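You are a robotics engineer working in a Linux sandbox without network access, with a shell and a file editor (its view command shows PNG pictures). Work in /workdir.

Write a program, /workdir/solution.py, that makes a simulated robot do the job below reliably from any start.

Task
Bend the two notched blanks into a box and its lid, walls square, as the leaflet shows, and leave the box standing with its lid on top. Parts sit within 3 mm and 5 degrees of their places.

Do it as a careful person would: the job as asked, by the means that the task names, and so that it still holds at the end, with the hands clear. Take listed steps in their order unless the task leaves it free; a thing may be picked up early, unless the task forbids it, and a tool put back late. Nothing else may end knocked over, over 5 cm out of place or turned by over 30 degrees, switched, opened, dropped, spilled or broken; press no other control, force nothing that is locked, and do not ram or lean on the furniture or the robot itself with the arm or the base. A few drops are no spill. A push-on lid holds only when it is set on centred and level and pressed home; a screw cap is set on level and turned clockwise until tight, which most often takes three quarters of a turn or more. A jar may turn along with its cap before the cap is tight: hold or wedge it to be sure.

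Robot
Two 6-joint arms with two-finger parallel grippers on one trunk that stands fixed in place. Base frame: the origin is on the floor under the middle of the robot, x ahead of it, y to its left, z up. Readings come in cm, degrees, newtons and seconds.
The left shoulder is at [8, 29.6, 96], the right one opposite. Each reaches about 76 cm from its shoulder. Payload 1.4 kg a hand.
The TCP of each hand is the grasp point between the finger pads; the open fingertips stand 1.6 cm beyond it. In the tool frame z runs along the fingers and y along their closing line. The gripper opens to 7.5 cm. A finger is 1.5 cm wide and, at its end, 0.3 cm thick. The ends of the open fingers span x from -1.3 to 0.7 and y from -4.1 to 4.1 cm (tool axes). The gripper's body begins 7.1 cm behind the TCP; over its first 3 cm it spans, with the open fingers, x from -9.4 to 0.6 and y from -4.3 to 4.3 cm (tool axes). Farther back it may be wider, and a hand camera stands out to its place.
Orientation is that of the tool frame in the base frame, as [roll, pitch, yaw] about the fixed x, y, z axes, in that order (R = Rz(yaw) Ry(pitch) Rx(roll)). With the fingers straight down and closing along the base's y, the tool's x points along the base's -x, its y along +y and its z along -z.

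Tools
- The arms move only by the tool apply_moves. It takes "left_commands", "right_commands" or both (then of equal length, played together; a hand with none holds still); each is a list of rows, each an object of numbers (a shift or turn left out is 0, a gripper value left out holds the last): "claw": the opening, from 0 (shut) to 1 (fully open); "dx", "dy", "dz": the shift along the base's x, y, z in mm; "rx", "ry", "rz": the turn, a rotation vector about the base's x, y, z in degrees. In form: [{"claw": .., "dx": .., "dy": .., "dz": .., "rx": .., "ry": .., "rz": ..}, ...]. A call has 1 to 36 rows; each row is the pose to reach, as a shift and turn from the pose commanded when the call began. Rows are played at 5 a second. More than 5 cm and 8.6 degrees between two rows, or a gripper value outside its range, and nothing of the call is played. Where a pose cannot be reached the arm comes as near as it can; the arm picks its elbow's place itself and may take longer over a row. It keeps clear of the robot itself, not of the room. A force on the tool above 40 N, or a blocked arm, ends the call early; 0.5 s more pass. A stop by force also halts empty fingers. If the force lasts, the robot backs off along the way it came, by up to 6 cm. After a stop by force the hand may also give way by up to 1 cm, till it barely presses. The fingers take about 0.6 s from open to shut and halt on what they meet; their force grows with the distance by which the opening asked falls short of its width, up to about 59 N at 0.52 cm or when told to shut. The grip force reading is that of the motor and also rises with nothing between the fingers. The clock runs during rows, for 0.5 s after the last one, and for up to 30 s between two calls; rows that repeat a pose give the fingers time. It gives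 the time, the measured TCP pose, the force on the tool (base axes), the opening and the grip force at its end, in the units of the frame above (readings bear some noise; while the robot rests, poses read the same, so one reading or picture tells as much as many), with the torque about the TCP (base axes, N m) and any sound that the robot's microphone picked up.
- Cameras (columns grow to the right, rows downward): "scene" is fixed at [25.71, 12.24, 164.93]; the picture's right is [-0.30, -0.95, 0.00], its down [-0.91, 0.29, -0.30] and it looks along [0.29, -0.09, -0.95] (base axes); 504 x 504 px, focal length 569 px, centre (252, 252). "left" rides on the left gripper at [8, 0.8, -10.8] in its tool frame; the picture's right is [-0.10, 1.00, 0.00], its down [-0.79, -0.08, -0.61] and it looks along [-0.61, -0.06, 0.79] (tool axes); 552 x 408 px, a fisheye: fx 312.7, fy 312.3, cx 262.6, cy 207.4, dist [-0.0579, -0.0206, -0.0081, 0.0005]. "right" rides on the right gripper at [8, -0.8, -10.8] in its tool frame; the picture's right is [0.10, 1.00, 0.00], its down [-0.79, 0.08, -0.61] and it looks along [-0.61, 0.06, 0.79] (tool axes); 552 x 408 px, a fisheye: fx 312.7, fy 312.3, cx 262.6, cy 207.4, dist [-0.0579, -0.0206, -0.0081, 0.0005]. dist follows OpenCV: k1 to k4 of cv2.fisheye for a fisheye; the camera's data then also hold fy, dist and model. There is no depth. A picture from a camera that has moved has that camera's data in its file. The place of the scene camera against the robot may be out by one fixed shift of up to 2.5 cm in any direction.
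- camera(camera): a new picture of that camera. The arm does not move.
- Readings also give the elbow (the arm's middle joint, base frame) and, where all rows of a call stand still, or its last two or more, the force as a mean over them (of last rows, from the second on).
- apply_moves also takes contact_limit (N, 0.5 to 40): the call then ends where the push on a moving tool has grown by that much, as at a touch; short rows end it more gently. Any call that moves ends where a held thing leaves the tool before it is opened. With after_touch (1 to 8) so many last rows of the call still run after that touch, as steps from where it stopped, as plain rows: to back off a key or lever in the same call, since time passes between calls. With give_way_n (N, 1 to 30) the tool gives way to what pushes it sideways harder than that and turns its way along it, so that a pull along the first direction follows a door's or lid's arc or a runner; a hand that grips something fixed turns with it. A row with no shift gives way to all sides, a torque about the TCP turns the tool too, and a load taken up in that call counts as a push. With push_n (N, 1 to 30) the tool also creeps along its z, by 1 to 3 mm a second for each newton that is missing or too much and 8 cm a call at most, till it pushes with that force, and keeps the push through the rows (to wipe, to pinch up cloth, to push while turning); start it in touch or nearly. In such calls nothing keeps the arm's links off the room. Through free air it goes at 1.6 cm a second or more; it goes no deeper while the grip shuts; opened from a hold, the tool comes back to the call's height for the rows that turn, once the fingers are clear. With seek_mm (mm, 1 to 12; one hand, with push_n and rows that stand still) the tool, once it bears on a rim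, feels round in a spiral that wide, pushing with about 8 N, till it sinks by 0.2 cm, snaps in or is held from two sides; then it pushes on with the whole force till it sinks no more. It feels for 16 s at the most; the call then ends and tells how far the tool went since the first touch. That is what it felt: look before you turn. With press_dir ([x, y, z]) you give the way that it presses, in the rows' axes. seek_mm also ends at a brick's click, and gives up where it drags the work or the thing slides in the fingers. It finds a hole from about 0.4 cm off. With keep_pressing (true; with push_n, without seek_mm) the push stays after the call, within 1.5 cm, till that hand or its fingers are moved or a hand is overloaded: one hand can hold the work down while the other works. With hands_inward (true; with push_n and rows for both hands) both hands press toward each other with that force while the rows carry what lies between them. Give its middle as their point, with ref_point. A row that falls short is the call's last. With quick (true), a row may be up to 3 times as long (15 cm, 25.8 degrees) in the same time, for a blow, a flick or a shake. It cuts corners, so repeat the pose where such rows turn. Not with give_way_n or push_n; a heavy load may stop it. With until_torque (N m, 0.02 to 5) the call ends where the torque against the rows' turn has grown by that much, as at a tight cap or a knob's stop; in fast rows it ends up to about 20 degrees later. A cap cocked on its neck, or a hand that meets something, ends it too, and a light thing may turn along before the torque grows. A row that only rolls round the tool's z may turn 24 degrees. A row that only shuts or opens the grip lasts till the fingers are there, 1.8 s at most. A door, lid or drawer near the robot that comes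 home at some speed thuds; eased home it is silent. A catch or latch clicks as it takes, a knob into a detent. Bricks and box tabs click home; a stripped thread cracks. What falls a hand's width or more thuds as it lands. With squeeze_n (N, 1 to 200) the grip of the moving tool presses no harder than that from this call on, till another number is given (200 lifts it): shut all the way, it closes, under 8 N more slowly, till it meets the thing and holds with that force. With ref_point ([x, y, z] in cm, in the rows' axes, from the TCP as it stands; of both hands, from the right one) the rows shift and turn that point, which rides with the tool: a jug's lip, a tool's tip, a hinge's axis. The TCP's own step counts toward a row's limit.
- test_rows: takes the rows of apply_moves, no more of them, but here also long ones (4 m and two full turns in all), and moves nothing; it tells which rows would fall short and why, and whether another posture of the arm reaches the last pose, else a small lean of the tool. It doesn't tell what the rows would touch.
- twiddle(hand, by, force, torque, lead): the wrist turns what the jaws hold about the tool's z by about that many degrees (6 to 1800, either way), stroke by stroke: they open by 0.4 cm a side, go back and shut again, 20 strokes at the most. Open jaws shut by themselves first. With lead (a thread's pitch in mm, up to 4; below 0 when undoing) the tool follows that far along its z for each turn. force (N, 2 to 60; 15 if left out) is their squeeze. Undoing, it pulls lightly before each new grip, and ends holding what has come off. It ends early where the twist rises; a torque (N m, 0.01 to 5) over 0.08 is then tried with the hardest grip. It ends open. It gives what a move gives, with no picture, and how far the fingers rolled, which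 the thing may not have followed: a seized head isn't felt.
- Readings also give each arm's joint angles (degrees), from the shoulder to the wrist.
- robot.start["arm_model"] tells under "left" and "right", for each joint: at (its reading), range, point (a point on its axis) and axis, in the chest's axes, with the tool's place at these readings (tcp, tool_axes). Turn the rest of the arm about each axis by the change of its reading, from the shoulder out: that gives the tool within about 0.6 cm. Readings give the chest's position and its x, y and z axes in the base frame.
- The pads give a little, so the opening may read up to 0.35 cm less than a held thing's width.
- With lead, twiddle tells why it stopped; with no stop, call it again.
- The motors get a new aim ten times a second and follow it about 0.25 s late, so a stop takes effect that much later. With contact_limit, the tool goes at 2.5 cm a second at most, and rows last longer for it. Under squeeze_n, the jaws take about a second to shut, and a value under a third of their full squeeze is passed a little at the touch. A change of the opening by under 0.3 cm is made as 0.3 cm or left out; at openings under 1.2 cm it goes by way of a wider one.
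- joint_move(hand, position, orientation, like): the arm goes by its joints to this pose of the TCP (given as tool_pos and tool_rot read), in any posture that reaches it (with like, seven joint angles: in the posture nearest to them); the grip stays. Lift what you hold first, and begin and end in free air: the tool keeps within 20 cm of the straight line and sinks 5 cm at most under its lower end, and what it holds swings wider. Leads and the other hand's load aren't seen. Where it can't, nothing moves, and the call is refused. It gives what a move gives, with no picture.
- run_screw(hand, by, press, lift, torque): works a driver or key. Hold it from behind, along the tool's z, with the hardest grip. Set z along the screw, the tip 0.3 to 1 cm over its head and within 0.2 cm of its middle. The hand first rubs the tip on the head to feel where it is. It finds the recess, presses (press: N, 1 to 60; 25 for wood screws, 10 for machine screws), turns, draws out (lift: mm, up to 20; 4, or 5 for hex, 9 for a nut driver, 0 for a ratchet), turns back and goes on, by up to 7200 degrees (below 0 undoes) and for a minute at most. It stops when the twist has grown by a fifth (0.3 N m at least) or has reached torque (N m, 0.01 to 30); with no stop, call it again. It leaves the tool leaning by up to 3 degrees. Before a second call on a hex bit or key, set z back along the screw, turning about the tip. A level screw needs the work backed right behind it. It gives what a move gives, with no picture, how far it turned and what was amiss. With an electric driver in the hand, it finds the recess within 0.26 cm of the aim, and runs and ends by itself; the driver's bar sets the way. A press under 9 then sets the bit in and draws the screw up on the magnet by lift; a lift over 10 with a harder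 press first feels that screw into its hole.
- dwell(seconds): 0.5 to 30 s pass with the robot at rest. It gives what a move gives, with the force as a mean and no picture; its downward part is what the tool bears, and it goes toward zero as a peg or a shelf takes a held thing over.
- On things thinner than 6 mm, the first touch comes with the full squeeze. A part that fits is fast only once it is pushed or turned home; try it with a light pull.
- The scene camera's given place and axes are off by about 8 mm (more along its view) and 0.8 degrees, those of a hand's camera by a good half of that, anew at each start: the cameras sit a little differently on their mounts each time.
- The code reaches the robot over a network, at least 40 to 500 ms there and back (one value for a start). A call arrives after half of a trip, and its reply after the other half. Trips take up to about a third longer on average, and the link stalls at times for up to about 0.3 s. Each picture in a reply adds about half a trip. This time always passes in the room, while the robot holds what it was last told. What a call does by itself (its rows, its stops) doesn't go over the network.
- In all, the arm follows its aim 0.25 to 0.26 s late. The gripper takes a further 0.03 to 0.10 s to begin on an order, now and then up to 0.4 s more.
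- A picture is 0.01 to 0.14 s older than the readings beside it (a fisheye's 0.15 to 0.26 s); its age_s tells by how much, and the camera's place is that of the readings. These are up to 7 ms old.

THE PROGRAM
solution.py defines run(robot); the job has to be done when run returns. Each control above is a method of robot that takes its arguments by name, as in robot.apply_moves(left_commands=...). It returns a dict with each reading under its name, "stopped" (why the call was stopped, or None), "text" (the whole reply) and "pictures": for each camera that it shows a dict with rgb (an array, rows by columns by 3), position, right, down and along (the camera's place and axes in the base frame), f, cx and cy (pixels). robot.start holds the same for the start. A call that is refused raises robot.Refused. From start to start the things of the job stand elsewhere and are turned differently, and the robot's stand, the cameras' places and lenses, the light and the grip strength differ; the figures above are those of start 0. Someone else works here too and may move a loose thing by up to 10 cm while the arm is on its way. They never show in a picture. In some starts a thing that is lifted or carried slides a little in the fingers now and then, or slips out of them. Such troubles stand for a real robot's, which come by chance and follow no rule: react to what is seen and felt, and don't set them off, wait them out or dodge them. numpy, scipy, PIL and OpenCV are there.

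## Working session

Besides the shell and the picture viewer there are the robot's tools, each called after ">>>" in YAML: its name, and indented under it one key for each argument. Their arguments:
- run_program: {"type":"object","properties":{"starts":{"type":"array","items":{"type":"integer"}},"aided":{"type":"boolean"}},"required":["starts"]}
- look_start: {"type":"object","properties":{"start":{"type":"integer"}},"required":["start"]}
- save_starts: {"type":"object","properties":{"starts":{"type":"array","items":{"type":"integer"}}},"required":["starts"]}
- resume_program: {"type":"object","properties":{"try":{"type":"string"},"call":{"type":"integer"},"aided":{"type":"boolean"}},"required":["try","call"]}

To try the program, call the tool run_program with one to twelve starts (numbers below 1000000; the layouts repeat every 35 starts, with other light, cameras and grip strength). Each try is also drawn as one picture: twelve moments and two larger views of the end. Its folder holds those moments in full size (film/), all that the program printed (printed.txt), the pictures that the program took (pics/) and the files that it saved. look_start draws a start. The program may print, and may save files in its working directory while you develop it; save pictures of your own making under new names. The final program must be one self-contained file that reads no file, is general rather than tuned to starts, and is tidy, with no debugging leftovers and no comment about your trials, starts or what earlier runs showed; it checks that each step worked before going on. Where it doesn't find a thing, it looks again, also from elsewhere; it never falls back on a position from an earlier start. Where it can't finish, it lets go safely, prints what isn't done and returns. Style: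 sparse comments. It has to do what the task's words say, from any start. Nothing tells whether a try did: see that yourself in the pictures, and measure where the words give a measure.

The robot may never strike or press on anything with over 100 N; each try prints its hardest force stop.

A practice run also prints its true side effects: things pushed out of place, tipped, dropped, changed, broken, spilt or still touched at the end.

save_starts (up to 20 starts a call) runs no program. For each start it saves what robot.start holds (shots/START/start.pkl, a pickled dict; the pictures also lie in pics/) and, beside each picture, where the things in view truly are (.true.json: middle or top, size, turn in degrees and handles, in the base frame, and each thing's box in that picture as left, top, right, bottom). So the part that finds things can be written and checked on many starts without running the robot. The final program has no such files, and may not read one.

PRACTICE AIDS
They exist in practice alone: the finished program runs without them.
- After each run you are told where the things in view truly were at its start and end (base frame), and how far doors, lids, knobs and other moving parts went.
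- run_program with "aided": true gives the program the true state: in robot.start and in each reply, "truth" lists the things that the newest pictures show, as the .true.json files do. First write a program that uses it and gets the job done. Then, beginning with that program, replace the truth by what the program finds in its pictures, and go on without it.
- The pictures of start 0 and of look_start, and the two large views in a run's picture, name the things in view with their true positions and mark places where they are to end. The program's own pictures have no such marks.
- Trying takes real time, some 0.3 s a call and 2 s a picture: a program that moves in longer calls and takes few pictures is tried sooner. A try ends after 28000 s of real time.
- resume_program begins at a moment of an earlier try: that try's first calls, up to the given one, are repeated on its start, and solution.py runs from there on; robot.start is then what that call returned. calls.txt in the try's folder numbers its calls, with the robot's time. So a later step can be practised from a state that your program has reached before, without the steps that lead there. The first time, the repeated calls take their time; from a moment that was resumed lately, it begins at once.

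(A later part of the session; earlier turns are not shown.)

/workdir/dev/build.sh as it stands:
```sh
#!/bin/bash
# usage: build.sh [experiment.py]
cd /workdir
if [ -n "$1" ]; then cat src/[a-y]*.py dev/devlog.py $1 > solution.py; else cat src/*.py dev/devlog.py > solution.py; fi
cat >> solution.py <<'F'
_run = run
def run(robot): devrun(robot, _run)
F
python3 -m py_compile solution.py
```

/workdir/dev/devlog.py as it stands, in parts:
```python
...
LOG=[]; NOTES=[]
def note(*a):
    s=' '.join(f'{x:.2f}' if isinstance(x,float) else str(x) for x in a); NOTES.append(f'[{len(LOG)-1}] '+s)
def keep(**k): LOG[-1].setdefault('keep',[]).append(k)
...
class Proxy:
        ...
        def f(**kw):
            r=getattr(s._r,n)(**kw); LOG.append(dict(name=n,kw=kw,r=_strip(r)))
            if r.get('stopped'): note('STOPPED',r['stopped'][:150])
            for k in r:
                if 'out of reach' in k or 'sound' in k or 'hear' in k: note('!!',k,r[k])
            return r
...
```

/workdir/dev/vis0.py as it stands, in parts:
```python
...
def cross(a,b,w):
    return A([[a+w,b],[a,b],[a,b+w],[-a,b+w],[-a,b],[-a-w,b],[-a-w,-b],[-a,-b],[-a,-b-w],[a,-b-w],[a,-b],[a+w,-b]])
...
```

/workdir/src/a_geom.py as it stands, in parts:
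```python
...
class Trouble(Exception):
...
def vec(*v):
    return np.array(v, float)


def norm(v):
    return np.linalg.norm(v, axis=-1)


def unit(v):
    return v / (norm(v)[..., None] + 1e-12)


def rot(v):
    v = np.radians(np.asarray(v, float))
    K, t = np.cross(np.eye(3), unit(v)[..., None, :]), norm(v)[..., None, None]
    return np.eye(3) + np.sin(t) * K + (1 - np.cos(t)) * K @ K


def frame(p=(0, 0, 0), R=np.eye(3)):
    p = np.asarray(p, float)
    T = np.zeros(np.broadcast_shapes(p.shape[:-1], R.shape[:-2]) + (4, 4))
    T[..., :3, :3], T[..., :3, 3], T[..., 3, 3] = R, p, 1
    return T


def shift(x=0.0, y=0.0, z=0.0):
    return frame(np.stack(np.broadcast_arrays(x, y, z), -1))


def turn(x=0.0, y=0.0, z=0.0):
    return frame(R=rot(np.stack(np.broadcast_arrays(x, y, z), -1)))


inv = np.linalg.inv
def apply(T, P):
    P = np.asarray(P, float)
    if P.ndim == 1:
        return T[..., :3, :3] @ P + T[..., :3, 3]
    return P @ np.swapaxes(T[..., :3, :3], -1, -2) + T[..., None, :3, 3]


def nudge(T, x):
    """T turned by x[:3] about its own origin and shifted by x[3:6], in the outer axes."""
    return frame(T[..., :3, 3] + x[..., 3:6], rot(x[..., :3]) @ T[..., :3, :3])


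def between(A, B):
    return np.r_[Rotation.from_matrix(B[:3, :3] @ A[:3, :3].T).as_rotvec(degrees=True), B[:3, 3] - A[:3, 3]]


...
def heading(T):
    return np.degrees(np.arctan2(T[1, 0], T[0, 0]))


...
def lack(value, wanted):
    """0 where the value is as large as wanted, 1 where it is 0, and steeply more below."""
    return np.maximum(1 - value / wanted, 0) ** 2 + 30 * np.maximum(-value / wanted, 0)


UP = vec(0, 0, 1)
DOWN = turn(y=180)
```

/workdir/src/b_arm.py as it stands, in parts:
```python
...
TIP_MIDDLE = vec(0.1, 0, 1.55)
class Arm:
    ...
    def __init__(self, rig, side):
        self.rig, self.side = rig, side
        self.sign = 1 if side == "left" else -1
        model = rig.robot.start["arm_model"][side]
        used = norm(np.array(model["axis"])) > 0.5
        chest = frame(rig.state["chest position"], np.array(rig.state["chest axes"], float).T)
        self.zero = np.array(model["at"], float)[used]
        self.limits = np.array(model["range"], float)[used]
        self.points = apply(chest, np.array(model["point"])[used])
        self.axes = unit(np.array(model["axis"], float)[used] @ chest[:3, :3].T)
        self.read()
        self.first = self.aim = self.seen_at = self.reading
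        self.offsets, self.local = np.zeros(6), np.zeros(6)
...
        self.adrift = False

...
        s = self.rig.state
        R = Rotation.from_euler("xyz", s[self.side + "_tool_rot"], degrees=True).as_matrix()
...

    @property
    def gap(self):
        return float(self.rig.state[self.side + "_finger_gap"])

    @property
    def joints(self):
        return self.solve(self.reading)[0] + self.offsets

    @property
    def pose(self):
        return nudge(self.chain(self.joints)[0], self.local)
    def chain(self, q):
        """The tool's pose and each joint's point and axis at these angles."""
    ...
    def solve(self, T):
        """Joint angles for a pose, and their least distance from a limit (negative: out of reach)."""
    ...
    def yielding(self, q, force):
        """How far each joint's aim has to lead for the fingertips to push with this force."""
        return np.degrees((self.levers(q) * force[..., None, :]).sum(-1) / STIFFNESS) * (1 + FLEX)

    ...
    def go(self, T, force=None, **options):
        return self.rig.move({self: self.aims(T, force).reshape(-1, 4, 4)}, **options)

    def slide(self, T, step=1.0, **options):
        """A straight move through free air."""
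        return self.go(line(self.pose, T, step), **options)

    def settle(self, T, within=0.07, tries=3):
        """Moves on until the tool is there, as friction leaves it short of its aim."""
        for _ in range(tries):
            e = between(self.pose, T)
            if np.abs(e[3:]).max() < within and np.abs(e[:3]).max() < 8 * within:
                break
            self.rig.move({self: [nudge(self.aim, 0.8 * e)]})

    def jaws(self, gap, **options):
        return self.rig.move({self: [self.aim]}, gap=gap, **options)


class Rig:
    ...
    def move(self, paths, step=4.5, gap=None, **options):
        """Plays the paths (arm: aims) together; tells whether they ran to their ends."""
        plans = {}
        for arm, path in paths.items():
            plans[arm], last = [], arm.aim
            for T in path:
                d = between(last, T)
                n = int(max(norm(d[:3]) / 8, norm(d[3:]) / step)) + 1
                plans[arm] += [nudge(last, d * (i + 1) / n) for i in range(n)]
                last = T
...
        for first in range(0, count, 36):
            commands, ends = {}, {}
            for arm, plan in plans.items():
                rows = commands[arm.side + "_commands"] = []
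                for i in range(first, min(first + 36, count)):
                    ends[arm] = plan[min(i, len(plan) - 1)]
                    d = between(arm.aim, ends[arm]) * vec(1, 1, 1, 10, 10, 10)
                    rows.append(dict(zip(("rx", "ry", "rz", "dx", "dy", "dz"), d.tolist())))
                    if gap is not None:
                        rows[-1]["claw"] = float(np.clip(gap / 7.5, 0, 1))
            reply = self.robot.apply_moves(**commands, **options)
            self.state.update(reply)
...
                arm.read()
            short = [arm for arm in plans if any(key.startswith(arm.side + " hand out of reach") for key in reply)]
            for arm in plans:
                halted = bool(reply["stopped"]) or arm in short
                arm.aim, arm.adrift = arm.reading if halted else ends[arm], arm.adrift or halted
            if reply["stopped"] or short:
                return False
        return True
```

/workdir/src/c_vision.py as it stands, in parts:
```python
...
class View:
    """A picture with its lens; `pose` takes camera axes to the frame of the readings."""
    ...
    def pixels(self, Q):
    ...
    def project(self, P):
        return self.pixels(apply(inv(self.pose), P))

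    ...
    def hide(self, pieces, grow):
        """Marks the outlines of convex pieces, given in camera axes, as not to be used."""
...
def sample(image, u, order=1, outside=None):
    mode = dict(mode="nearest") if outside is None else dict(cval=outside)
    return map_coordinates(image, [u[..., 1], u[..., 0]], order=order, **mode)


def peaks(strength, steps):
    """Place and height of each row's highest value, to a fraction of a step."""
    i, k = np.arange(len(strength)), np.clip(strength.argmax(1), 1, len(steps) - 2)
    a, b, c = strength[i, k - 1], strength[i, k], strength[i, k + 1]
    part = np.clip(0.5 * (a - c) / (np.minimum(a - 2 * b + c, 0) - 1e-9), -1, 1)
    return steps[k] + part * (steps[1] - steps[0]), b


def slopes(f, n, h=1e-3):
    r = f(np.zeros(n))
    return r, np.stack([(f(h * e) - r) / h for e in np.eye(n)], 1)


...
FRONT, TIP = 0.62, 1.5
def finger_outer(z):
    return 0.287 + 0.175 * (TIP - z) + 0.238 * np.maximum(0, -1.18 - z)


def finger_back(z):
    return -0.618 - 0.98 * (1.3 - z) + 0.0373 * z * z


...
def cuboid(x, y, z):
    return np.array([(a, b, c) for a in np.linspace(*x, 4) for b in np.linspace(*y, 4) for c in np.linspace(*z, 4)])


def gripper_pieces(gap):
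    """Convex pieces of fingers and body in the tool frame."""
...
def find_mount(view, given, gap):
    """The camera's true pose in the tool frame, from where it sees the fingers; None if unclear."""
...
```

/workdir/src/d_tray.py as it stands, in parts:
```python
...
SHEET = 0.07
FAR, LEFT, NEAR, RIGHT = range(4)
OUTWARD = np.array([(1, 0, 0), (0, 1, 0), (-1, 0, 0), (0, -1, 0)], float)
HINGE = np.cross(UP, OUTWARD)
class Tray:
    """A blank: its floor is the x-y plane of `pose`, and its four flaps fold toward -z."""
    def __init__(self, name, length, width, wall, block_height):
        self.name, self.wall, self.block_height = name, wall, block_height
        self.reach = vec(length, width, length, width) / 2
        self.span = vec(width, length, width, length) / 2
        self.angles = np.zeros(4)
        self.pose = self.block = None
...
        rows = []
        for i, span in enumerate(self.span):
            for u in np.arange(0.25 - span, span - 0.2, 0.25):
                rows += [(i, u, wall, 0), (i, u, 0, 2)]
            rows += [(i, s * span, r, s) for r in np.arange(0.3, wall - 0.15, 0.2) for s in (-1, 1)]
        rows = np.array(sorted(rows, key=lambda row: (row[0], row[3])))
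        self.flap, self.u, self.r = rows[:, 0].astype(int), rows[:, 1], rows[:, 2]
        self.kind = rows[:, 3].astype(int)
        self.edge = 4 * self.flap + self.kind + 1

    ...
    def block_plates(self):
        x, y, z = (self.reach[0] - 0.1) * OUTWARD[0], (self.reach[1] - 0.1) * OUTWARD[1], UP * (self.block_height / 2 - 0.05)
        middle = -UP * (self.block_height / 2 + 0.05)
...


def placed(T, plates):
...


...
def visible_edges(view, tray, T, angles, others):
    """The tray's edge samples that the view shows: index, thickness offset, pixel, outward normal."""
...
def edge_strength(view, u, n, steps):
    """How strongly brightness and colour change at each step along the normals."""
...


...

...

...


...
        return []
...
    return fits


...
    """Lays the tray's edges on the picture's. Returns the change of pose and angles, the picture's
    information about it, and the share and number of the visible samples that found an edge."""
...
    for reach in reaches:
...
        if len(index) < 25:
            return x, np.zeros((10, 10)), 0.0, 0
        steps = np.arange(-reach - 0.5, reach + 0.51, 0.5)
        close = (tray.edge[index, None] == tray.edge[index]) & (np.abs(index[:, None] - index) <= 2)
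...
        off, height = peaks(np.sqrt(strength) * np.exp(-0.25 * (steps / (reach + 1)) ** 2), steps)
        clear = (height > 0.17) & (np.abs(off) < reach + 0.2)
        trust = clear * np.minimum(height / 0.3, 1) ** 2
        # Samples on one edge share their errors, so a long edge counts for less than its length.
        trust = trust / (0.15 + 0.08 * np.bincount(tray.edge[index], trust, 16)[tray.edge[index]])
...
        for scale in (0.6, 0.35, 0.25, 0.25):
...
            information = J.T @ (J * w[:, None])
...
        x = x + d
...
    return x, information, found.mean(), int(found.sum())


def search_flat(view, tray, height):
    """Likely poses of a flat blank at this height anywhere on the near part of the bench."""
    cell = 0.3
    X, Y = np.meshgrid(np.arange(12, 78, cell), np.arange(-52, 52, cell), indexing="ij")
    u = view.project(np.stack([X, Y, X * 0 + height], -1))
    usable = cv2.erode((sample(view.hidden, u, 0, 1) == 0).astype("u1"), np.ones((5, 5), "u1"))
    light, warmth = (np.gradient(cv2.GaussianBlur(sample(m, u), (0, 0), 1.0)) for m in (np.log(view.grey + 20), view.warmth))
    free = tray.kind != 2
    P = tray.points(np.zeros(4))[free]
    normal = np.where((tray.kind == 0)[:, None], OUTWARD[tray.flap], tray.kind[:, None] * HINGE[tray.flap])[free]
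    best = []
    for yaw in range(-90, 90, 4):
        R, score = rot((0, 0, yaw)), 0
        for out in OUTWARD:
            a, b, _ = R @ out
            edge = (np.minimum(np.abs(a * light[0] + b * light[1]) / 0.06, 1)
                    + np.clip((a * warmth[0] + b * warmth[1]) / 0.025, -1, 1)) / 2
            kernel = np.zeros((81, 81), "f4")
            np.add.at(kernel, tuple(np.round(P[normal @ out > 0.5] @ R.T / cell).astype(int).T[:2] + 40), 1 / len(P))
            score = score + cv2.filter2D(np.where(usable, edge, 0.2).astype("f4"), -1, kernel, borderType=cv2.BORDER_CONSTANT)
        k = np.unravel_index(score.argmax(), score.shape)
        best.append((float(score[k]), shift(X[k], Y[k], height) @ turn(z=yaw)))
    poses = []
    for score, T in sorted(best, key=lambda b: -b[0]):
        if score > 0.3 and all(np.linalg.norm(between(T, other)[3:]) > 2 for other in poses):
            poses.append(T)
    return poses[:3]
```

```bash
cd /workdir; python3 - <<'E'
s=open('src/b_arm.py').read()
s=s.replace('''        self.first = self.aim = self.seen_at = self.reading
''','''        self.read()
        self.first = self.aim = self.seen_at = self.reading
''')
s=s.replace('''        self.mount = self.load = None
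''','''        self.mount = self.given_mount = self.load = None
''')
s=s.replace('''    @property
    def reading(self):
''','''    def read(self):
''').replace('''        return frame(s[self.side + "_tool_pos"], R)
''','''        self.reading = frame(s[self.side + "_tool_pos"], R)
''')
s=s.replace('''            self.state.update(reply)
''','''            self.state.update(reply)
            for arm in self.arms:
                arm.read()
''')
s=s.replace("count = max(map(len, plans.values()))","count = max(map(len, plans.values())) + 2")
s=s.replace("[self.aim] * 2","[self.aim]")
open('src/b_arm.py','w').write(s)
s=open('src/d_tray.py').read()
a=s.index('def fit_tray'); b=s.index('def search_flat')
s=s[:a]+'''def misses(view, tray, T, angles, edges):
    """How the samples move along their normals as the tray's pose and angles change."""
    index, extra, u, n = edges

    def across(d):
        Q = apply(inv(view.pose) @ nudge(T, d), tray.points(angles + d[6:])[index] + extra)
        return (view.pixels(Q) * n).sum(1)

    return slopes(across, 10)[1]


def rough_fits(view, tray, spread, others):
    """Changes of pose and angles, drawn from their spread, that lay many samples on edges."""
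    edges = visible_edges(view, tray, tray.pose, tray.angles, others)
    if len(edges[0]) < 25:
        return []
    J, root = misses(view, tray, tray.pose, tray.angles, edges), np.linalg.cholesky(spread)
    steps, rng, fits = np.arange(-60, 60.1, 0.5), np.random.default_rng(0), []
    strength = np.minimum(edge_strength(view, edges[2], edges[3], steps), 0.15).astype("f4")
    wide = np.sqrt(((J @ root) ** 2).sum(1).mean())
    for blur in (0.6, 0.25):
        z = 1.3 * rng.standard_normal((600, 10))
        for shrink in (1, 0.6, 0.35, 0.2, 0.1):
            width = 2 * max(1, blur * shrink * wide)
            soft = cv2.GaussianBlur(cv2.dilate(strength, np.ones((1, 2 * int(width / 2) + 1))), (0, 1), width / 2)
            at = np.clip(np.round(z @ (J @ root).T * 2).astype(int) + 120, 0, 240)
            best = z[np.argsort((z * z).sum(1) * 0.0005 - soft[np.arange(len(J)), at].mean(1))[:15]]
            z = np.vstack([best, np.repeat(best, 39, 0) + 0.5 * shrink * rng.standard_normal((585, 10))])
        fits.append(root @ z[0])
    return fits


def fit_tray(view, tray, T, spread, others=(), x=np.zeros(10), reaches=(7, 5, 4, 3, 2, 2, 1.5)):
    """Lays the tray's edges on the picture's. Returns the change of pose and angles, the picture's
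    information about it, and the share and number of the visible samples that found an edge."""
    prior = inv(spread)
    for reach in reaches:
        pose, angles = nudge(T, x), tray.angles + x[6:]
        edges = index, _, u, n = visible_edges(view, tray, pose, angles, others)
        if len(index) < 25:
            return x, np.zeros((10, 10)), 0.0, 0
        steps = np.arange(-reach - 0.5, reach + 0.51, 0.5)
        close = (tray.edge[index, None] == tray.edge[index]) & (np.abs(index[:, None] - index) <= 2)
        strength = close @ edge_strength(view, u, n, steps) / close.sum(1, keepdims=True)
        off, height = peaks(np.sqrt(strength) * np.exp(-0.25 * (steps / (reach + 1)) ** 2), steps)
        clear = (height > 0.17) & (np.abs(off) < reach + 0.2)
        trust = clear * np.minimum(height / 0.3, 1) ** 2
        # Samples on one edge share their errors, so a long edge counts for less than its length.
        trust = trust / (0.15 + 0.08 * np.bincount(tray.edge[index], trust, 16)[tray.edge[index]])
        J, d = misses(view, tray, pose, angles, edges), np.zeros(10)
        for scale in (0.6, 0.35, 0.25, 0.25):
            w = trust / (1 + ((J @ d - off) / max(scale * reach, 0.5)) ** 2)
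            information = J.T @ (J * w[:, None])
            d = np.linalg.solve(information + prior, J.T @ (w * off) - prior @ x)
        x = x + d
    found = clear & (np.abs(J @ d - off) < 0.9)
    return x, information, found.mean(), int(found.sum())


'''+s[b:]
s=s.replace("self.pose = self.block = None","self.pose = self.block = None\n        self.torque = 0.03 * 2 * self.span")
open('src/d_tray.py','w').write(s)
E
cat > src/e_world.py <<'E'


# ---------------------------------------------------------------- what is where

JOINT_ERROR = vec(1.0, 1.4, 1.6, 3.0, 1.7, 2.7)
LOCAL_ERROR = vec(0.4, 0.4, 0.3, 0.1, 0.1, 0.13)


def hand_spheres(gap):
    """Centres and radii in the tool frame; the fingers come first."""
    rows = [(x, s * (gap / 2 + y), z, 0.05 * (1.5 - z)) for z in (1.5, 0.5, -0.7, -2, -3.8, -5.8) for s in (-1, 1)
            for x, y in ((FRONT, min(finger_outer(z), 2) - 0.1), (finger_back(z), 0.1), (finger_back(z) / 2, finger_outer(z) / 2))]
    rows += [(x, y, -8.5, 1.9) for x in (-0.9, -4.4, -7.9) for y in (-3.2, 0, 3.2)]
    rows += [(-4.4, 0, z, 3.3) for z in (-11.5, -14.5, -17.5)]
    rows += [(1.5, 0, -12, 1.2), (4.5, 0, -12, 1.2), (8.7, 0, -11.7, 2.6)]
    return np.array(rows)[:, :3], np.array(rows)[:, 3]


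FINGERS = slice(0, 36)


def arm_spheres(arm, q, gap):
    T, points, axes = arm.chain(q)
    centres, radii = hand_spheres(gap)
    shoulder, elbow, wrist, motor = (points[..., i, :] for i in (1, 2, 3, 4))
    links = [motor, motor + 2.2 * unit(motor - apply(T, (-4.4, 0, -16.7))), wrist, (motor + wrist) / 2]
    links += [wrist + t * (elbow - wrist) for t in (0.2, 0.4, 0.6, 0.8, 1)] + [(shoulder + elbow) / 2]
    return np.concatenate([apply(T, centres), np.stack(links, -2)], -2), np.r_[radii, 3.6, 3.6, 4.3, 3.6, 3.8, 3.8, 3.8, 4, 5, 4.5]


def apart(a, b):
    """The least distance between two sets of spheres, for each set in the stack `a`."""
    d = cdist(a[0].reshape(-1, 3), b[0].reshape(-1, 3)).reshape(a[0].shape[:-1] + (-1, len(b[1])))
    return (d - a[1][:, None] - b[1]).min((-1, -2, -3))


def distance(P, solids):
    d = np.full(P.shape[:-1], 99.0)
    for T, half in solids:
        q = np.abs((P - T[:3, 3]) @ T[:3, :3]) - half
        d = np.minimum(d, norm(np.maximum(q, 0)) + np.minimum(q.max(-1), 0))
    return d


def sheet_solids(tray, but=None):
    return [(frame(c, np.stack([unit(a), unit(b), unit(np.cross(a, b))], 1)), vec(norm(a), norm(b), SHEET / 2))
            for i, (c, a, b) in enumerate(placed(tray.pose, tray.plates(tray.angles))) if i - 1 != but]


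def block_solid(tray):
    return tray.block @ shift(z=-tray.block_height / 2 - 0.05), vec(tray.reach[0] - 0.1, tray.reach[1] - 0.1, tray.block_height / 2)


class World:
    """The parts' poses and the arms' errors, kept by one Kalman filter."""

    def __init__(self, rig):
        self.rig = rig
        self.box, self.lid = self.trays = Tray("box", 14.0, 5.4, 3.6, 4.4), Tray("lid", 14.4, 5.8, 2.2, 3.0)
        self.slot = {rig.left: 0, rig.right: 12, self.box: 24, self.lid: 40}
        self.spread = np.diag(np.r_[JOINT_ERROR, LOCAL_ERROR, JOINT_ERROR, LOCAL_ERROR, np.ones(32)] ** 2)
        self.baulk = None

    @property
    def known(self):
        return [tray for tray in self.trays if tray.pose is not None]

    @property
    def bench(self):
        return np.mean([tray.block[2, 3] - tray.block_height - SHEET / 2 for tray in self.known])

    def part(self, tray, first=0, count=10):
        return np.arange(count) + self.slot[tray] + first

    def loosen(self, tray, tilt=0, yaw=0, xy=0, z=0, flaps=0, afresh=False):
        i = self.part(tray)
        if afresh:
            self.spread[i[:6], :] = self.spread[:, i[:6]] = 0
        self.spread[i, i] += np.r_[tilt, tilt, yaw, xy, xy, z, flaps + np.zeros(4)] ** 2

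    def pin_block(self, tray):
        """The block is right under the tray."""
        tray.block = tray.pose.copy()
        copy = np.eye(len(self.spread))
        copy[self.part(tray, 10, 6)] = copy[self.part(tray, 0, 6)]
        self.spread = copy @ self.spread @ copy.T

    def picture(self, camera):
        return View(self.rig.robot.camera(camera=camera)["pictures"][camera])

    def view(self, arm):
        """A new picture of this hand's camera, posed in the true frame, with the robot masked out."""
        view = self.picture(arm.side)
        arm.reading = view.pose @ inv(arm.given_mount)
        d, i = between(arm.seen_at, arm.reading), self.part(arm, 6, 6)
        lasting = np.exp(-norm(d[3:]) / 12 - norm(d[:3]) / 35)
        arm.seen_at, arm.local = arm.reading, arm.local * lasting
        self.spread[i, :] *= lasting
        self.spread[:, i] *= lasting
        self.spread[i, i] += (1 - lasting ** 2) * LOCAL_ERROR ** 2
        view.pose = arm.pose @ arm.mount
        view.hide([apply(inv(arm.mount), P) for P in gripper_pieces(arm.gap)], 3)
        other = self.rig.other(arm)
        centres, radii = arm_spheres(other, other.joints, other.gap)
        balls = centres[FINGERS.stop:, None] + radii[FINGERS.stop:, None, None] * unit(cuboid((-1, 1), (-1, 1), (-1, 1)))
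        view.hide([apply(inv(view.pose), P) for P in [apply(other.pose, P) for P in gripper_pieces(other.gap)] + list(balls)], 6)
        return view

    def screens(self, tray):
        """Whatever else may hide this tray's edges."""
        plates = [p for other in self.known for p in placed(other.block, other.block_plates())]
        return plates + [p for other in self.known if other is not tray for p in placed(other.pose, other.plates(other.angles))]

    def relative(self, arm, tray):
        """How the filter's state changes the tray as this arm's hand sees it."""
        H, (T, points, axes), o = np.zeros((10, len(self.spread))), arm.chain(arm.joints), tray.pose[:3, 3]
        H[:, self.part(tray)] = np.eye(10)
        points, axes = np.vstack([points] + [T[:3, 3]] * 3), np.vstack([axes, np.eye(3)])
        H[:6, self.part(arm, 0, 9)] = -np.c_[axes, np.radians(np.cross(axes, o - points))].T
        H[3:6, self.part(arm, 9, 3)] = -np.eye(3)
        return H

    def doubt(self, arm, tray):
        H = self.relative(arm, tray)
        return float(np.sqrt(np.trace((H @ self.spread @ H.T)[3:6, 3:6])))

    def observe(self, arm, view, tray, least=0.75):
        """Corrects the state by the tray's edges in this view; tells whether they were found."""
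        view.pose = arm.pose @ arm.mount
        H, others = self.relative(arm, tray), self.screens(tray)
        S = H @ self.spread @ H.T + 1e-6 * np.eye(10)
        fits = [fit_tray(view, tray, tray.pose, S, others, x) for x in [np.zeros(10)] + rough_fits(view, tray, S, others)]
        x, information, share, count = max(fits, key=lambda f: f[3] * f[2] ** 2 - 0.5 * f[0] @ inv(S) @ f[0])
        keep(side=arm.side, name=tray.name, cam=view.pose, T=tray.pose, angles=tray.angles, S=S, x=x, others=others, share=share, count=count, hidden=cv2.imencode('.png', view.hidden)[1])  # dev
        note('  see', arm.side[0], tray.name, float(share), count, 'chi', float(x @ inv(S) @ x), 'x', x[:6], tray.angles + x[6:], 'sd', np.sqrt(np.diag(inv(inv(S) + information)))[6:])  # dev
        if share < least or count < 40 or x @ inv(S) @ x > 80:
            return False
        gain = self.spread @ H.T @ inv(S)
        self.spread = self.spread - gain @ (S - inv(inv(S) + information)) @ gain.T
        self.spread = (self.spread + self.spread.T) / 2
        d = gain @ x
        for each in self.rig.arms:
            each.offsets, each.local = each.offsets + d[self.part(each, 0, 6)], each.local + d[self.part(each, 6, 6)]
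        for each in self.known:
            each.pose, each.block = nudge(each.pose, d[self.part(each)]), nudge(each.block, d[self.part(each, 10, 6)])
            each.angles = each.angles + d[self.part(each, 6, 4)]
        return True

    def look(self, arm, tray):
        return self.observe(arm, self.view(arm), tray)

    def find_baulk(self, view):
        """The front foot of the dark timber behind the blanks."""
        x, yaw, y = np.meshgrid(np.arange(44, 80, 0.25), np.arange(-10, 10.1, 1), np.arange(-22, 30, 1.0), indexing="ij")
        x = x - y * np.tan(np.radians(yaw))
        u = [view.project(np.stack([x + dx, y, 0 * y + self.bench], -1)) for dx in (-0.7, 0.7, 4)]
        before, foot, face = (sample(np.log(view.grey + 10), v) for v in u)
        seen = sum(sample(view.hidden, v, 0, 1) for v in u) == 0
        score = (np.clip(before - np.maximum(foot, face), 0, 1) * seen).sum(-1) / (seen.sum(-1) + 6)
        k = np.unravel_index(score.argmax(), score.shape)
        note('baulk', float(score[k]), float(x[k][22]), float(yaw[k][0]))  # dev
        if score[k] > 0.25:
            self.baulk = shift(x[k][22], 0, self.bench) @ turn(z=yaw[k][0])

    def solids(self, but=None):
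        fixed = [(self.baulk @ shift(15, 0, 4.5), vec(15, 70, 4.5)),
                 (self.baulk @ shift(1.6, 0, 9) @ turn(y=16) @ shift(10, 0, 15), vec(10, 70, 15))]
        for tray in self.known:
            if tray is not but:
                fixed += [block_solid(tray)] + sheet_solids(tray)
        return fixed

    def room(self, spheres, touched=None):
        """The free distance around an arm; its fingers may be at the `touched` tray."""
        P, radii = spheres
        d = np.minimum(distance(P, self.solids(touched)), P[..., 2] - self.bench - np.where(radii > 1, 1.0, -0.8))
        if touched is not None:
            body = P[..., FINGERS.stop:, :]
            d[..., FINGERS.stop:] = np.minimum(d[..., FINGERS.stop:], distance(body, sheet_solids(touched) + [block_solid(touched)]))
        return (d - radii).min(-1)
E
cat > src/f_task.py <<'E'


# ---------------------------------------------------------------- planning

TIP_CORNERS = np.array([(x, y, 1.55) for x in (-0.35, 0.6) for y in (-0.2, 0.2)])


def random_turns(count, cone, seed=0):
    """Tool orientations that lean by up to `cone` from straight down."""
    rng = np.random.default_rng(seed)
    lean, way = cone * rng.random(count) ** 0.7, rng.uniform(0, 2 * np.pi, count)
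    return (turn(lean * np.cos(way), lean * np.sin(way), 0) @ turn(z=rng.uniform(-170, 170, count)) @ DOWN)[:, :3, :3]


def touching(R, corner, point, normal):
    """The tool pose with this tip corner over the point and its lowest corner on the surface."""
    offsets = (TIP_CORNERS - corner[..., None, :]) @ np.swapaxes(R, -1, -2)
    rise = -(offsets * normal[..., None, :]).sum(-1).min(-1) + SHEET / 2
    return frame(point + rise[..., None] * normal - (R @ corner[..., None])[..., 0], R)


class Push:
    """Fingertip strokes that fold one flap, in the tray's frame; it holds one or many of them."""

    def __init__(self, tray, flap, R, follow, along):
        self.tray, self.flap, self.R, self.follow, self.along = tray, flap, R, follow, along
        self.corner = TIP_CORNERS[(TIP_CORNERS @ np.swapaxes(self.turned(45), -1, -2) @ self.axes(45)[1]).argmin(-1)]
        shifts = []
        for angle in (2, 25, 50, 80):
            offsets = (TIP_CORNERS - self.corner[..., None, :]) @ np.swapaxes(self.turned(angle), -1, -2)
            lowest = (offsets @ self.axes(angle)[1]).argmin(-1)
            shifts.append(np.take_along_axis(offsets @ self.axes(angle)[0], lowest[..., None], -1)[..., 0])
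        self.radius = 0.91 * tray.wall - 0.2 - np.max(shifts, 0)
        self.lever = self.radius + np.min(shifts, 0)

    def pick(self, k):
        return Push(self.tray, self.flap, self.R[k], self.follow[k], self.along[k])

    def axes(self, angle):
        return [v[self.flap] for v in self.tray.axes(np.full(4, angle))]

    def turned(self, angle):
        return rot(HINGE[self.flap] * (self.follow * angle)[..., None]) @ self.R

    def pose(self, angle):
        way, face = self.axes(angle)
        hinge = self.tray.reach[self.flap] * OUTWARD[self.flap] + self.along[..., None] * HINGE[self.flap]
        return self.tray.pose @ touching(self.turned(angle), self.corner, hinge + self.radius[..., None] * way, face)

    def normal(self, angle):
        return self.tray.pose[:3, :3] @ self.axes(angle)[1]

    def progress(self, T):
        """The angle and radius at which a tool at T has its tip corner."""
        p = apply(inv(self.tray.pose) @ T, self.corner)
        out = p @ OUTWARD[self.flap] - self.tray.reach[self.flap]
        return np.degrees(np.arctan2(-p[2], out) + 0.05 / self.radius), np.hypot(p[2], out)


def strain(arm, q, force):
    """The cost of pushing with the joints at q, and the joints' aims for it."""
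    lead = arm.yielding(q, force)
    room = np.minimum(q + lead - arm.limits[:, 0], arm.limits[:, 1] - q - lead).min(-1)
    return (norm(lead) / 16) ** 2 + 3 * lack(np.minimum(room, 200) - 2, 10), q + lead


def plan_pushes(world, arm, tray, flap, count=5000):
    rng = np.random.default_rng(1)
    push = Push(tray, flap, random_turns(count, 55), rng.choice([0, 0.2, 0.4], count),
                rng.uniform(-0.65, 0.65, count) * tray.span[flap])
    angles = (0, 45, 88)
    push = push.pick(np.min([arm.solve(push.pose(a))[1] for a in angles], 0) > 5)
    force, costs, bodies = tray.torque[flap] / push.lever * 100, [], []
    others = sheet_solids(tray, flap) + [block_solid(tray)]
    for a in angles:
        q, room = arm.solve(push.pose(a))
        cost, aim = strain(arm, q, -force[:, None] * push.normal(a))
        spheres = P, radii = arm_spheres(arm, q, 0)
        fingers = P[:, 6:FINGERS.stop]
        height = (fingers - apply(push.pose(a), TIP_MIDDLE)[:, None]) @ push.normal(a)
        cost += 4 * lack(room - 3, 12) + 6 * lack(world.room(spheres, tray) - 0.3, 1.8)
        cost += 2 * lack(height.min(1) + 0.45, 0.3) + 2 * lack(distance(fingers, others).min(1), 0.4)
        costs.append(cost)
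        bodies += [P, arm_spheres(arm, aim, 0)[0]]
    cost = np.max(costs, 0) + (force / 17) ** 2 + 0.3 * (push.along / tray.span[flap]) ** 2
    return [(cost[k], push.pick(k), (np.stack([P[k] for P in bodies]), radii)) for k in np.argsort(cost)[:120]]


def plan_holds(world, arm, tray, flap, count=4000):
    rng = np.random.default_rng(2)
    R = random_turns(count, 60, 3)
    inward = rng.uniform(0.4, 1, count) * (tray.reach[flap] - 0.65) if flap in (LEFT, RIGHT) else rng.uniform(-0.3, 0.8, count) * tray.reach[flap]
    point = -inward[:, None] * OUTWARD[flap] + rng.uniform(-0.75, 0.75, (count, 1)) * tray.span[flap] * HINGE[flap]
    T = touching(R, TIP_CORNERS[(TIP_CORNERS @ R[:, 2].T).argmin(0)], point, UP)
    force = np.maximum(160 * tray.torque[flap] / (inward + tray.reach[flap]) + 5, 14)
    q, room = arm.solve(tray.pose @ T)
    ok = (room > 5) & (arm.solve(shift(z=3) @ tray.pose @ T)[1] > 3)
    T, q, room, force = T[ok], q[ok], room[ok], force[ok]
    cost, aim = strain(arm, q, -force[:, None] * UP)
    spheres = P, radii = arm_spheres(arm, q, 0)
    cost += (force / 22) ** 2 + 4 * lack(room - 3, 12) + 6 * lack(world.room(spheres, tray) - 0.3, 1.8)
    cost += 3 * lack(P[:, 6:FINGERS.stop, 2].min(1) - tray.pose[2, 3] - 0.1, 0.4)
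    aimed = arm_spheres(arm, aim, 0)[0]
    return [(cost[k], (T[k], force[k]), (np.stack([P[k], aimed[k]]), radii)) for k in np.argsort(cost)[:400]]


def plan_bend(world, tray, flap):
    """Which hand pushes along which stroke, and where and how hard the other one holds."""
    best = (np.inf,)
    for arm in world.rig.arms:
        holds = plan_holds(world, world.rig.other(arm), tray, flap)
        if not holds:
            continue
        costs, bodies = np.array([h[0] for h in holds]), np.stack([h[2][0] for h in holds])
        for cost, push, spheres in plan_pushes(world, arm, tray, flap):
            some = np.flatnonzero(cost + costs < best[0])
            if not len(some):
                break
            true, aimed = (apart((bodies[some, k], holds[0][2][1]), (spheres[0][k::2], spheres[1])) for k in (0, 1))
            total = cost + costs[some] + 5 * lack(true - 0.6, 2) + 2 * lack(aimed + 0.5, 2)
            k = total.argmin()
            if total[k] < best[0]:
                best = (total[k], arm, push) + holds[some[k]][1]
                why = (float(cost), float(costs[some[k]]), float(true[k]), float(aimed[k]))  # dev
    if best[0] > 40:
        raise Trouble(f"no clear way to bend a wall of the {tray.name}")
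    note('plan', tray.name, flap, best[1].side, float(best[0]), why, 'dir', best[2].R[:, 2], 'x', best[2].R[:, 0], best[2].follow, 'u', best[2].along, 'r', best[2].radius, best[2].lever, 'hold', best[3][:3, 3], best[3][:3, 2], best[4])  # dev
    return best[1:]


# ---------------------------------------------------------------- the job

class Job:
    def __init__(self, robot):
        self.rig = Rig(robot)
        self.world = World(self.rig)
        self.left, self.right = self.rig.arms
        self.box, self.lid = self.world.trays

    def rest_pose(self, arm):
        return shift(30, arm.sign * 36, 95) @ turn(y=-12) @ DOWN

    def travel(self, arm, T, gap=None):
        """Moves through free air to T, by the shortest of a few routes that keeps clear."""
        world, other = self.world, self.rig.other(arm)
        theirs, start, width = arm_spheres(other, other.joints, other.gap), arm.pose, max(arm.gap, gap or 0)
        if arm.solve(T)[1] < 0:
            raise Trouble(f"the {arm.side} hand cannot reach")

        def raised(T, height):
            back = unit(vec(*arm.points[0][:2], 0) - T[:3, 3] * vec(1, 1, 0))
            poses = [shift(*(UP * height + back * height * part)) @ T for part in (0.3, 0.7, 1.2)]
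            return next((P for P in poses if arm.solve(P)[1] > 4), poses[0])

        def joints(stops):
            qs = [arm.solve(P)[0] for P in [start] + stops]
            return np.vstack([np.linspace(a, b, int(np.abs(b - a).max() / 4) + 3)[1:] for a, b in zip(qs, qs[1:])])

        rest, best = self.rest_pose(arm), None
        routes = [[T]] + [[raised(start, a), raised(T, b), T] for a, b in ((2, 2), (5, 2), (2, 5), (5, 5), (9, 9))]
        routes += [[raised(start, h), rest, raised(T, h), T] for h in (3, 7)]
        for k, stops in enumerate(routes):
            q = joints(stops)
            spheres = arm_spheres(arm, q, width)
            free = np.minimum(world.room(spheres), apart(spheres, theirs))
            ends = np.minimum(free[0] + 0.3 * norm(spheres[0][:, 0] - spheres[0][0, 0]), free[-1] + 0.3 * norm(spheres[0][:, 0] - spheres[0][-1, 0]))
            cost = 0.1 * k + 10 * np.maximum(np.minimum(ends - 0.2, 2.2) - free, 0).max() + 100 * (min(arm.solve(P)[1] for P in stops) < 1)
            if best is None or cost < best[0]:
                best = (cost, q, k, free.min())
        if best[0] > 3: note('  travel', arm.side, float(best[0]), best[2], float(best[3]))  # dev
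        q = best[1]
        aims = arm.aims(arm.chain(q)[0])
        done = self.rig.move({arm: aims}, gap=gap)
        if arm.adrift:
            arm.aim, arm.adrift = arm.reading, False
            done = self.rig.move({arm: aims[-1:]}) and done
        return done

    def calibrate(self):
        """Finds each hand camera's true place on its gripper from the fingers in its picture."""
        mounts = {arm: [] for arm in self.rig.arms}
        for x, y, z, lean in ((33, 28, 93, 10), (36, 24, 89, 10), (31, 20, 88, 20), (39, 30, 88, 0), (34, 33, 88, 15)):
            todo = [arm for arm in mounts if len(mounts[arm]) < 2]
            if not todo:
                break
            self.rig.move({arm: [shift(x, arm.sign * y, z) @ turn(y=-lean) @ DOWN] for arm in todo}, step=3, gap=7.5)
            for arm in todo:
                view = self.world.picture(arm.side)
                arm.given_mount = inv(arm.reading) @ view.pose
                mount = find_mount(view, arm.given_mount, arm.gap)
                if mount is not None:
                    mounts[arm].append(between(arm.given_mount, mount))
        for arm, found in mounts.items():
            if not found:
                raise Trouble(f"the {arm.side} camera does not see its fingers")
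            note('mount', *found)  # dev
            arm.mount = nudge(arm.given_mount, np.mean(found, 0))

    def find_blank(self, arm, view, tray):
        spread = np.diag(vec(3, 3, 4, 1, 1, 1.5, 0.1, 0.1, 0.1, 0.1) ** 2)
        fits = [(T, fit_tray(view, tray, T, spread)) for T in search_flat(view, tray, 76 + tray.block_height)]
        fits = [(nudge(T, f[0]), f[2], f[3]) for T, f in fits if f[2] > 0.8 and f[3] > 100]
        if not fits:
            return
        T = max(fits, key=lambda f: f[1] * f[2])[0]
        tray.pose = frame(T[:3, 3]) @ turn(z=(heading(T) + 90) % 180 - 90)
        i = self.world.part(tray)
        self.world.spread[i, :] = self.world.spread[:, i] = 0
        self.world.loosen(tray, tilt=0.1, yaw=4, xy=2.5, z=2, flaps=0.1)
        self.world.pin_block(tray)
        if not self.world.observe(arm, view, tray):
            tray.pose = None

    def survey(self):
        world = self.world
        for x, y, z, yaw in ((35, 17, 93, 0), (38, 14, 90, 25), (33, 24, 95, 30), (40, 20, 95, -20)):
            self.rig.move({arm: [shift(x, 4 + arm.sign * y, z) @ turn(z=-arm.sign * yaw) @ turn(y=-12) @ DOWN] for arm in self.rig.arms}, step=3, gap=0)
            views = {arm: world.view(arm) for arm in self.rig.arms}
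            for tray, arms in ((self.box, self.rig.arms), (self.lid, self.rig.arms[::-1])):
                for arm in arms:
                    if tray.pose is None:
                        self.find_blank(arm, views[arm], tray)
                    else:
                        world.observe(arm, views[arm], tray)
            for arm in self.rig.arms:
                if world.known and world.baulk is None:
                    views[arm].pose = arm.pose @ arm.mount
                    world.find_baulk(views[arm])
            if len(world.known) == 2 and world.baulk is not None and yaw:
                return
        raise Trouble("the two blanks and the timber behind them were not found")

    def hover(self, arm, tray, pose_of):
        """Brings the hand to just above the pose that `pose_of` gives for the tray, and looks."""
        for _ in range(4):
            before = pose_of()
            self.travel(arm, shift(z=min(1.2 + 2 * self.world.doubt(arm, tray), 5)) @ before, gap=0)
            ahead = between(arm.pose, pose_of())[3:]
            if self.world.look(arm, tray) and norm(between(arm.pose, pose_of())[3:] - ahead) < 0.4:
                return
        raise Trouble(f"lost sight of the {tray.name}")

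    def stroke(self, arm, push):
        """Folds the flap in steps, each with the force that the last one ended with."""
        tray, flap = push.tray, push.flap
        angle = goal = tray.angles[flap]
        force, needed = 70 * tray.torque[flap] / push.lever, []
        start = push.pose(angle)
        arm.slide(shift(*(0.4 * push.normal(angle))) @ start)
        arm.settle(shift(*(0.4 * push.normal(angle))) @ start)
        arm.go(np.stack([start] * 5), -np.linspace(0, force, 5)[:, None] * push.normal(angle))
        for _ in range(22):
            stops = np.linspace(goal, min(angle + 12, 97), 4)[1:]
            goal = stops[-1]
            ok = arm.go(np.stack([push.pose(a) for a in stops]), -force * np.stack([push.normal(min(a, 90)) for a in stops]))
            T, pressing = arm.pressing()
            last, (angle, radius) = angle, push.progress(T)
            force = -pressing @ push.normal(min(angle, 90))
            other = self.rig.other(arm).pressing()  # dev
            note('   ', 'goal', float(goal), 'at', float(angle), 'r', float(radius), 'N', float(force), 'T', float(pressing @ tray.pose[:3, :3] @ push.axes(angle)[0]), '| hold', apply(inv(tray.pose) @ other[0], TIP_MIDDLE), other[1] @ tray.pose[:3, :3], '|', told(tray))  # dev
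            if not ok or radius > tray.wall + 0.6:
                break
            if 15 < angle < 70 and angle > last + 4:
                needed.append(force)
            if force > 33 or (angle > 75 and force > 1.25 * np.median(needed or [force]) + 4):
                break
        angle = float(np.clip(angle, 0, 90))
        if needed:
            tray.torque[flap] = tray.torque[flap - 2] = np.median(needed) * push.lever / 100
        here, normal = push.pose(angle), push.normal(angle)
        arm.go(np.stack([here] * 3 + [shift(*(0.7 * normal)) @ here, shift(*(0.9 * normal + 1.5 * UP)) @ here]),
               -force * vec(0.6, 0.3, 0, 0, 0)[:, None] * normal)
        tray.angles[flap] = angle

    def bend(self, tray, flap):
        world = self.world
        pusher, push, hold, weight = plan_bend(world, tray, flap)
        holder = self.rig.other(pusher)
        self.travel(pusher, self.rest_pose(pusher))
        self.hover(holder, tray, lambda: tray.pose @ hold)
        T = tray.pose @ hold
        holder.slide(shift(z=0.3) @ T)
        holder.settle(shift(z=0.3) @ T, 0.1)
        holder.go(np.stack([T] * 6), -np.linspace(0, weight, 6)[:, None] * UP)
        world.loosen(tray, yaw=0.5, xy=0.1)
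        self.hover(pusher, tray, lambda: push.pose(tray.angles[flap]))
        note('  held', told(tray), between(tray.block, tray.pose))  # dev
        self.stroke(pusher, push)
        holder.go(np.stack([T] * 4 + [shift(z=0.7) @ T, shift(z=2) @ T]), -weight * vec(0.7, 0.4, 0.15, 0, 0, 0)[:, None] * UP)
        world.loosen(tray, yaw=1.5, xy=0.25, flaps=0.3 + 8 * (np.arange(4) == flap))
        world.look(pusher, tray)
        world.look(holder, tray)
        note('  bent', told(tray), between(tray.block, tray.pose))  # dev

    def run(self):
        self.calibrate()
        self.survey()
        for tray in (self.box, self.lid):
            note(tray.name, tray.pose[:3, 3], heading(tray.pose))  # dev
            for flap in (LEFT, RIGHT, NEAR, FAR):
                self.bend(tray, flap)


def run(robot):
    Job(robot).run()
E
cat >> dev/devlog.py <<'E'
def told(tray):
    for e in LOG[::-1]:
        if 'truth' in e['r']: break
    T={t['name']:t for t in e['r'].get('truth',[])}
    if not T: return ''
    w=tray.name; b=T.get('wide box blank' if w=='box' else 'narrow lid blank',{}); k=T.get(w+' forming block',{})
    return ' '.join(str(v) for v in([T.get(f'{a} {w} flap',{}).get('now') for a in('first end','second long','second end','first long')],b.get('centre'),b.get('yaw'),b.get('tilt'),k.get('centre'))).replace(',','').replace('None','-')
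E
dev/build.sh
```

```text
(no output)
```

>>> run_program:
  starts: [14]
  aided: true

```text
start 14: the program ran to its end; ended at 13 s after 12 calls; force stops 0; side effects: none; picture: runs/012_start14/film.png
truly, at the start (base frame, cm): wide box blank middle [47.8, 14.6, 80.4], turned -32.0 degrees; narrow lid blank middle [45.9, -8.8, 79.0], turned 33.0 degrees; second end box flap middle [40.4, 19.3, 80.4], turned to 0.0 degrees (shut 0.0, open 90.0); first long box flap middle [45.5, 10.8, 80.4], turned to 0.0 degrees (shut 0.0, open 90.0); square steel offcut middle [41.6, -49.7, 76.2], turned 174.0 degrees; square steel offcut middle [41.3, -52.2, 76.1], turned 104.0 degrees; box forming block middle [47.8, 14.6, 78.2], turned -32.0 degrees; second long box flap middle [50.2, 18.4, 80.4], turned to 0.0 degrees (shut 0.0, open 90.0); square steel offcut middle [41.5, -55.4, 76.3], turned 118.0 degrees; square steel offcut middle [44.7, -51.1, 76.2], turned 148.0 degrees; square steel offcut middle [47.9, -49.0, 76.3], turned 160.0 degrees; square steel offcut middle [40.5, -59.7, 76.1], turned 143.0 degrees; square steel offcut middle [46.5, -53.5, 76.0], turned 111.0 degrees; square steel offcut middle [44.8, -59.1, 76.3], turned 154.0 degrees; square steel offcut middle [49.7, -50.8, 76.2], turned 137.0 degrees; first end box flap middle [55.3, 9.9, 80.4], turned to 0.0 degrees (shut 0.0, open 90.0)
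truly, at the end (base frame, cm): wide box blank middle [47.8, 14.6, 80.4], turned -32.0 degrees; narrow lid blank middle [45.9, -8.8, 79.0], turned 33.0 degrees; second end box flap middle [40.4, 19.3, 80.4], turned to 0.0 degrees (shut 0.0, open 90.0); second end lid flap middle [38.9, -13.4, 79.0], turned to 0.0 degrees (shut 0.0, open 90.0); second long lid flap middle [43.7, -5.5, 79.0], turned to 0.0 degrees (shut 0.0, open 90.0); first long box flap middle [45.5, 10.8, 80.4], turned to 0.0 degrees (shut 0.0, open 90.0); lid forming block middle [45.9, -8.8, 77.5], turned 33.0 degrees; first long lid flap middle [48.1, -12.2, 79.0], turned to 0.0 degrees (shut 0.0, open 90.0); second long box flap middle [50.2, 18.4, 80.4], turned to 0.0 degrees (shut 0.0, open 90.0); box forming block middle [47.8, 14.6, 78.2], turned -32.0 degrees; first end lid flap middle [52.9, -4.3, 79.0], turned to 0.0 degrees (shut 0.0, open 90.0); first end box flap middle [55.3, 9.9, 80.4], turned to 0.0 degrees (shut 0.0, open 90.0); small tapping hammer middle [48.6, -22.7, 76.9], turned -170.0 degrees; tin box leaflet middle [73.8, 5.2, 99.0], turned -88.0 degrees; timber baulk middle [73.4, -2.8, 80.5], turned 92.0 degrees; lid middle [68.6, -34.6, 91.2], turned 96.0 degrees
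truly, parts that move: second end box flap turns from 0 (shut) to 90 (open) degrees: 0 at the start, 0 to 0 on the way, 0 at the end; first long box flap turns from 0 (shut) to 90 (open) degrees: 0 at the start, 0 to 0 on the way, 0 at the end; second long box flap turns from 0 (shut) to 90 (open) degrees: 0 at the start, 0 to 0 on the way, 0 at the end; first end box flap turns from 0 (shut) to 90 (open) degrees: 0 at the start, 0 to 0 on the way, 0 at the end; second end lid flap turns from 0 (shut) to 90 (open) degrees: 0 at the start, 0 to 0 on the way, 0 at the end; first long lid flap turns from 0 (shut) to 90 (open) degrees: 0 at the start, 0 to 0 on the way, 0 at the end; second long lid flap turns from 0 (shut) to 90 (open) degrees: 0 at the start, 0 to 0 on the way, 0 at the end; first end lid flap turns from 0 (shut) to 90 (open) degrees: 0 at the start, 0 to 0 on the way, 0 at the end
, in plan_bend
    true, aimed = (apart((bodies[some, k], holds[0][2][1]), (spheres[0][k::2], spheres[1])) for k in (0, 1))
    ^^^^^^^^^^^
  File "solution.py", line 867, in <genexpr>
    true, aimed = (apart((bodies[some, k], holds[0][2][1]), (spheres[0][k::2], spheres[1])) for k in (0, 1))
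                   ~~~~~^^^^^^^^^^^^^^^^^^^^^^^^^^^^^^^^^^^^^^^^^^^^^^^^^^^^^^^^^^^^^^^^^^^
  File "solution.py", line 602, in apart
    return (d - a[1][:, None] - b[1]).min((-1, -2, -3))
            ~~^~~~~~~~~~~~~~~
ValueError: operands could not be broadcast together with shapes (400,61,3,61) (61,1)
```

```bash
cd /workdir; d=$(ls -d runs/* | tail -1); echo $d; head -60 $d/notes.txt | cut -c1-220
```

```text
runs/012_start14
[6] mount [-0.39  0.38  0.23  0.68 -0.38  0.85] [-0.41  0.36  0.24  0.64 -0.35  0.85]
[6] mount [-0.01  0.09 -0.07  0.18  0.32  0.2 ] [-0.05  0.04 -0.02  0.27  0.34  0.23]
[9]   see l box 1.00 236 chi 2.47 x [ 2.77  0.99 -0.05  0.   -0.   -0.  ] [-0.01  0.   -0.01  0.  ] sd [0.1 0.1 0.1 0.1]
[9]   see r box 1.00 267 chi 1.01 x [-0.09  0.79  1.07 -1.09  0.91 -0.48] [-0.    0.   -0.01  0.01] sd [0.1 0.1 0.1 0.1]
[9]   see r lid 1.00 193 chi 2.20 x [-0.3   0.29 -0.97  0.74 -0.53  0.32] [-0.  0. -0.  0.] sd [0.1 0.1 0.1 0.1]
[9]   see l lid 1.00 225 chi 1.83 x [-0.26 -0.01 -0.18 -0.07  0.    0.15] [-0.    0.01 -0.   -0.  ] sd [0.1 0.1 0.1 0.1]
[9] baulk 0.72 64.00 2.00
[12]   see l box 1.00 218 chi 0.55 x [ 0.19  0.11  0.01  0.01 -0.04 -0.01] [-0.01 -0.01 -0.01  0.02] sd [0.1 0.1 0.1 0.1]
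[12]   see r box 0.97 261 chi 1.54 x [ 0.02 -0.15  0.08 -0.13  0.17  0.09] [-0.01 -0.01 -0.    0.03] sd [0.1 0.1 0.1 0.1]
[12]   see r lid 0.99 189 chi 2.41 x [-0.06  0.2   0.15  0.04  0.03  0.01] [-0.    0.01 -0.01  0.  ] sd [0.1 0.1 0.1 0.1]
[12]   see l lid 0.99 226 chi 3.29 x [-0.29 -0.   -0.2  -0.09  0.01  0.14] [-0.01  0.02 -0.01 -0.  ] sd [0.1 0.1 0.1 0.1]
[12] box [48.26 14.3  80.65] -32.17
Traceback (most recent call last):
  File "solution.py", line 1080, in devrun
    try: f(Proxy(robot))
         ~^^^^^^^^^^^^^^
  File "solution.py", line 1053, in run
    Job(robot).run()
    ~~~~~~~~~~~~~~^^
  File "solution.py", line 1049, in run
    self.bend(tray, flap)
    ~~~~~~~~~^^^^^^^^^^^^
  File "solution.py", line 1025, in bend
    pusher, push, hold, weight = plan_bend(world, tray, flap)
                                 ~~~~~~~~~^^^^^^^^^^^^^^^^^^^
  File "solution.py", line 867, in plan_bend
    true, aimed = (apart((bodies[some, k], holds[0][2][1]), (spheres[0][k::2], spheres[1])) for k in (0, 1))
    ^^^^^^^^^^^
  File "solution.py", line 867, in <genexpr>
    true, aimed = (apart((bodies[some, k], holds[0][2][1]), (spheres[0][k::2], spheres[1])) for k in (0, 1))
                   ~~~~~^^^^^^^^^^^^^^^^^^^^^^^^^^^^^^^^^^^^^^^^^^^^^^^^^^^^^^^^^^^^^^^^^^^
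  File "solution.py", line 602, in apart
    return (d - a[1][:, None] - b[1]).min((-1, -2, -3))
            ~~^~~~~~~~~~~~~~~
ValueError: operands could not be broadcast together with shapes (400,61,3,61) (61,1) 
```

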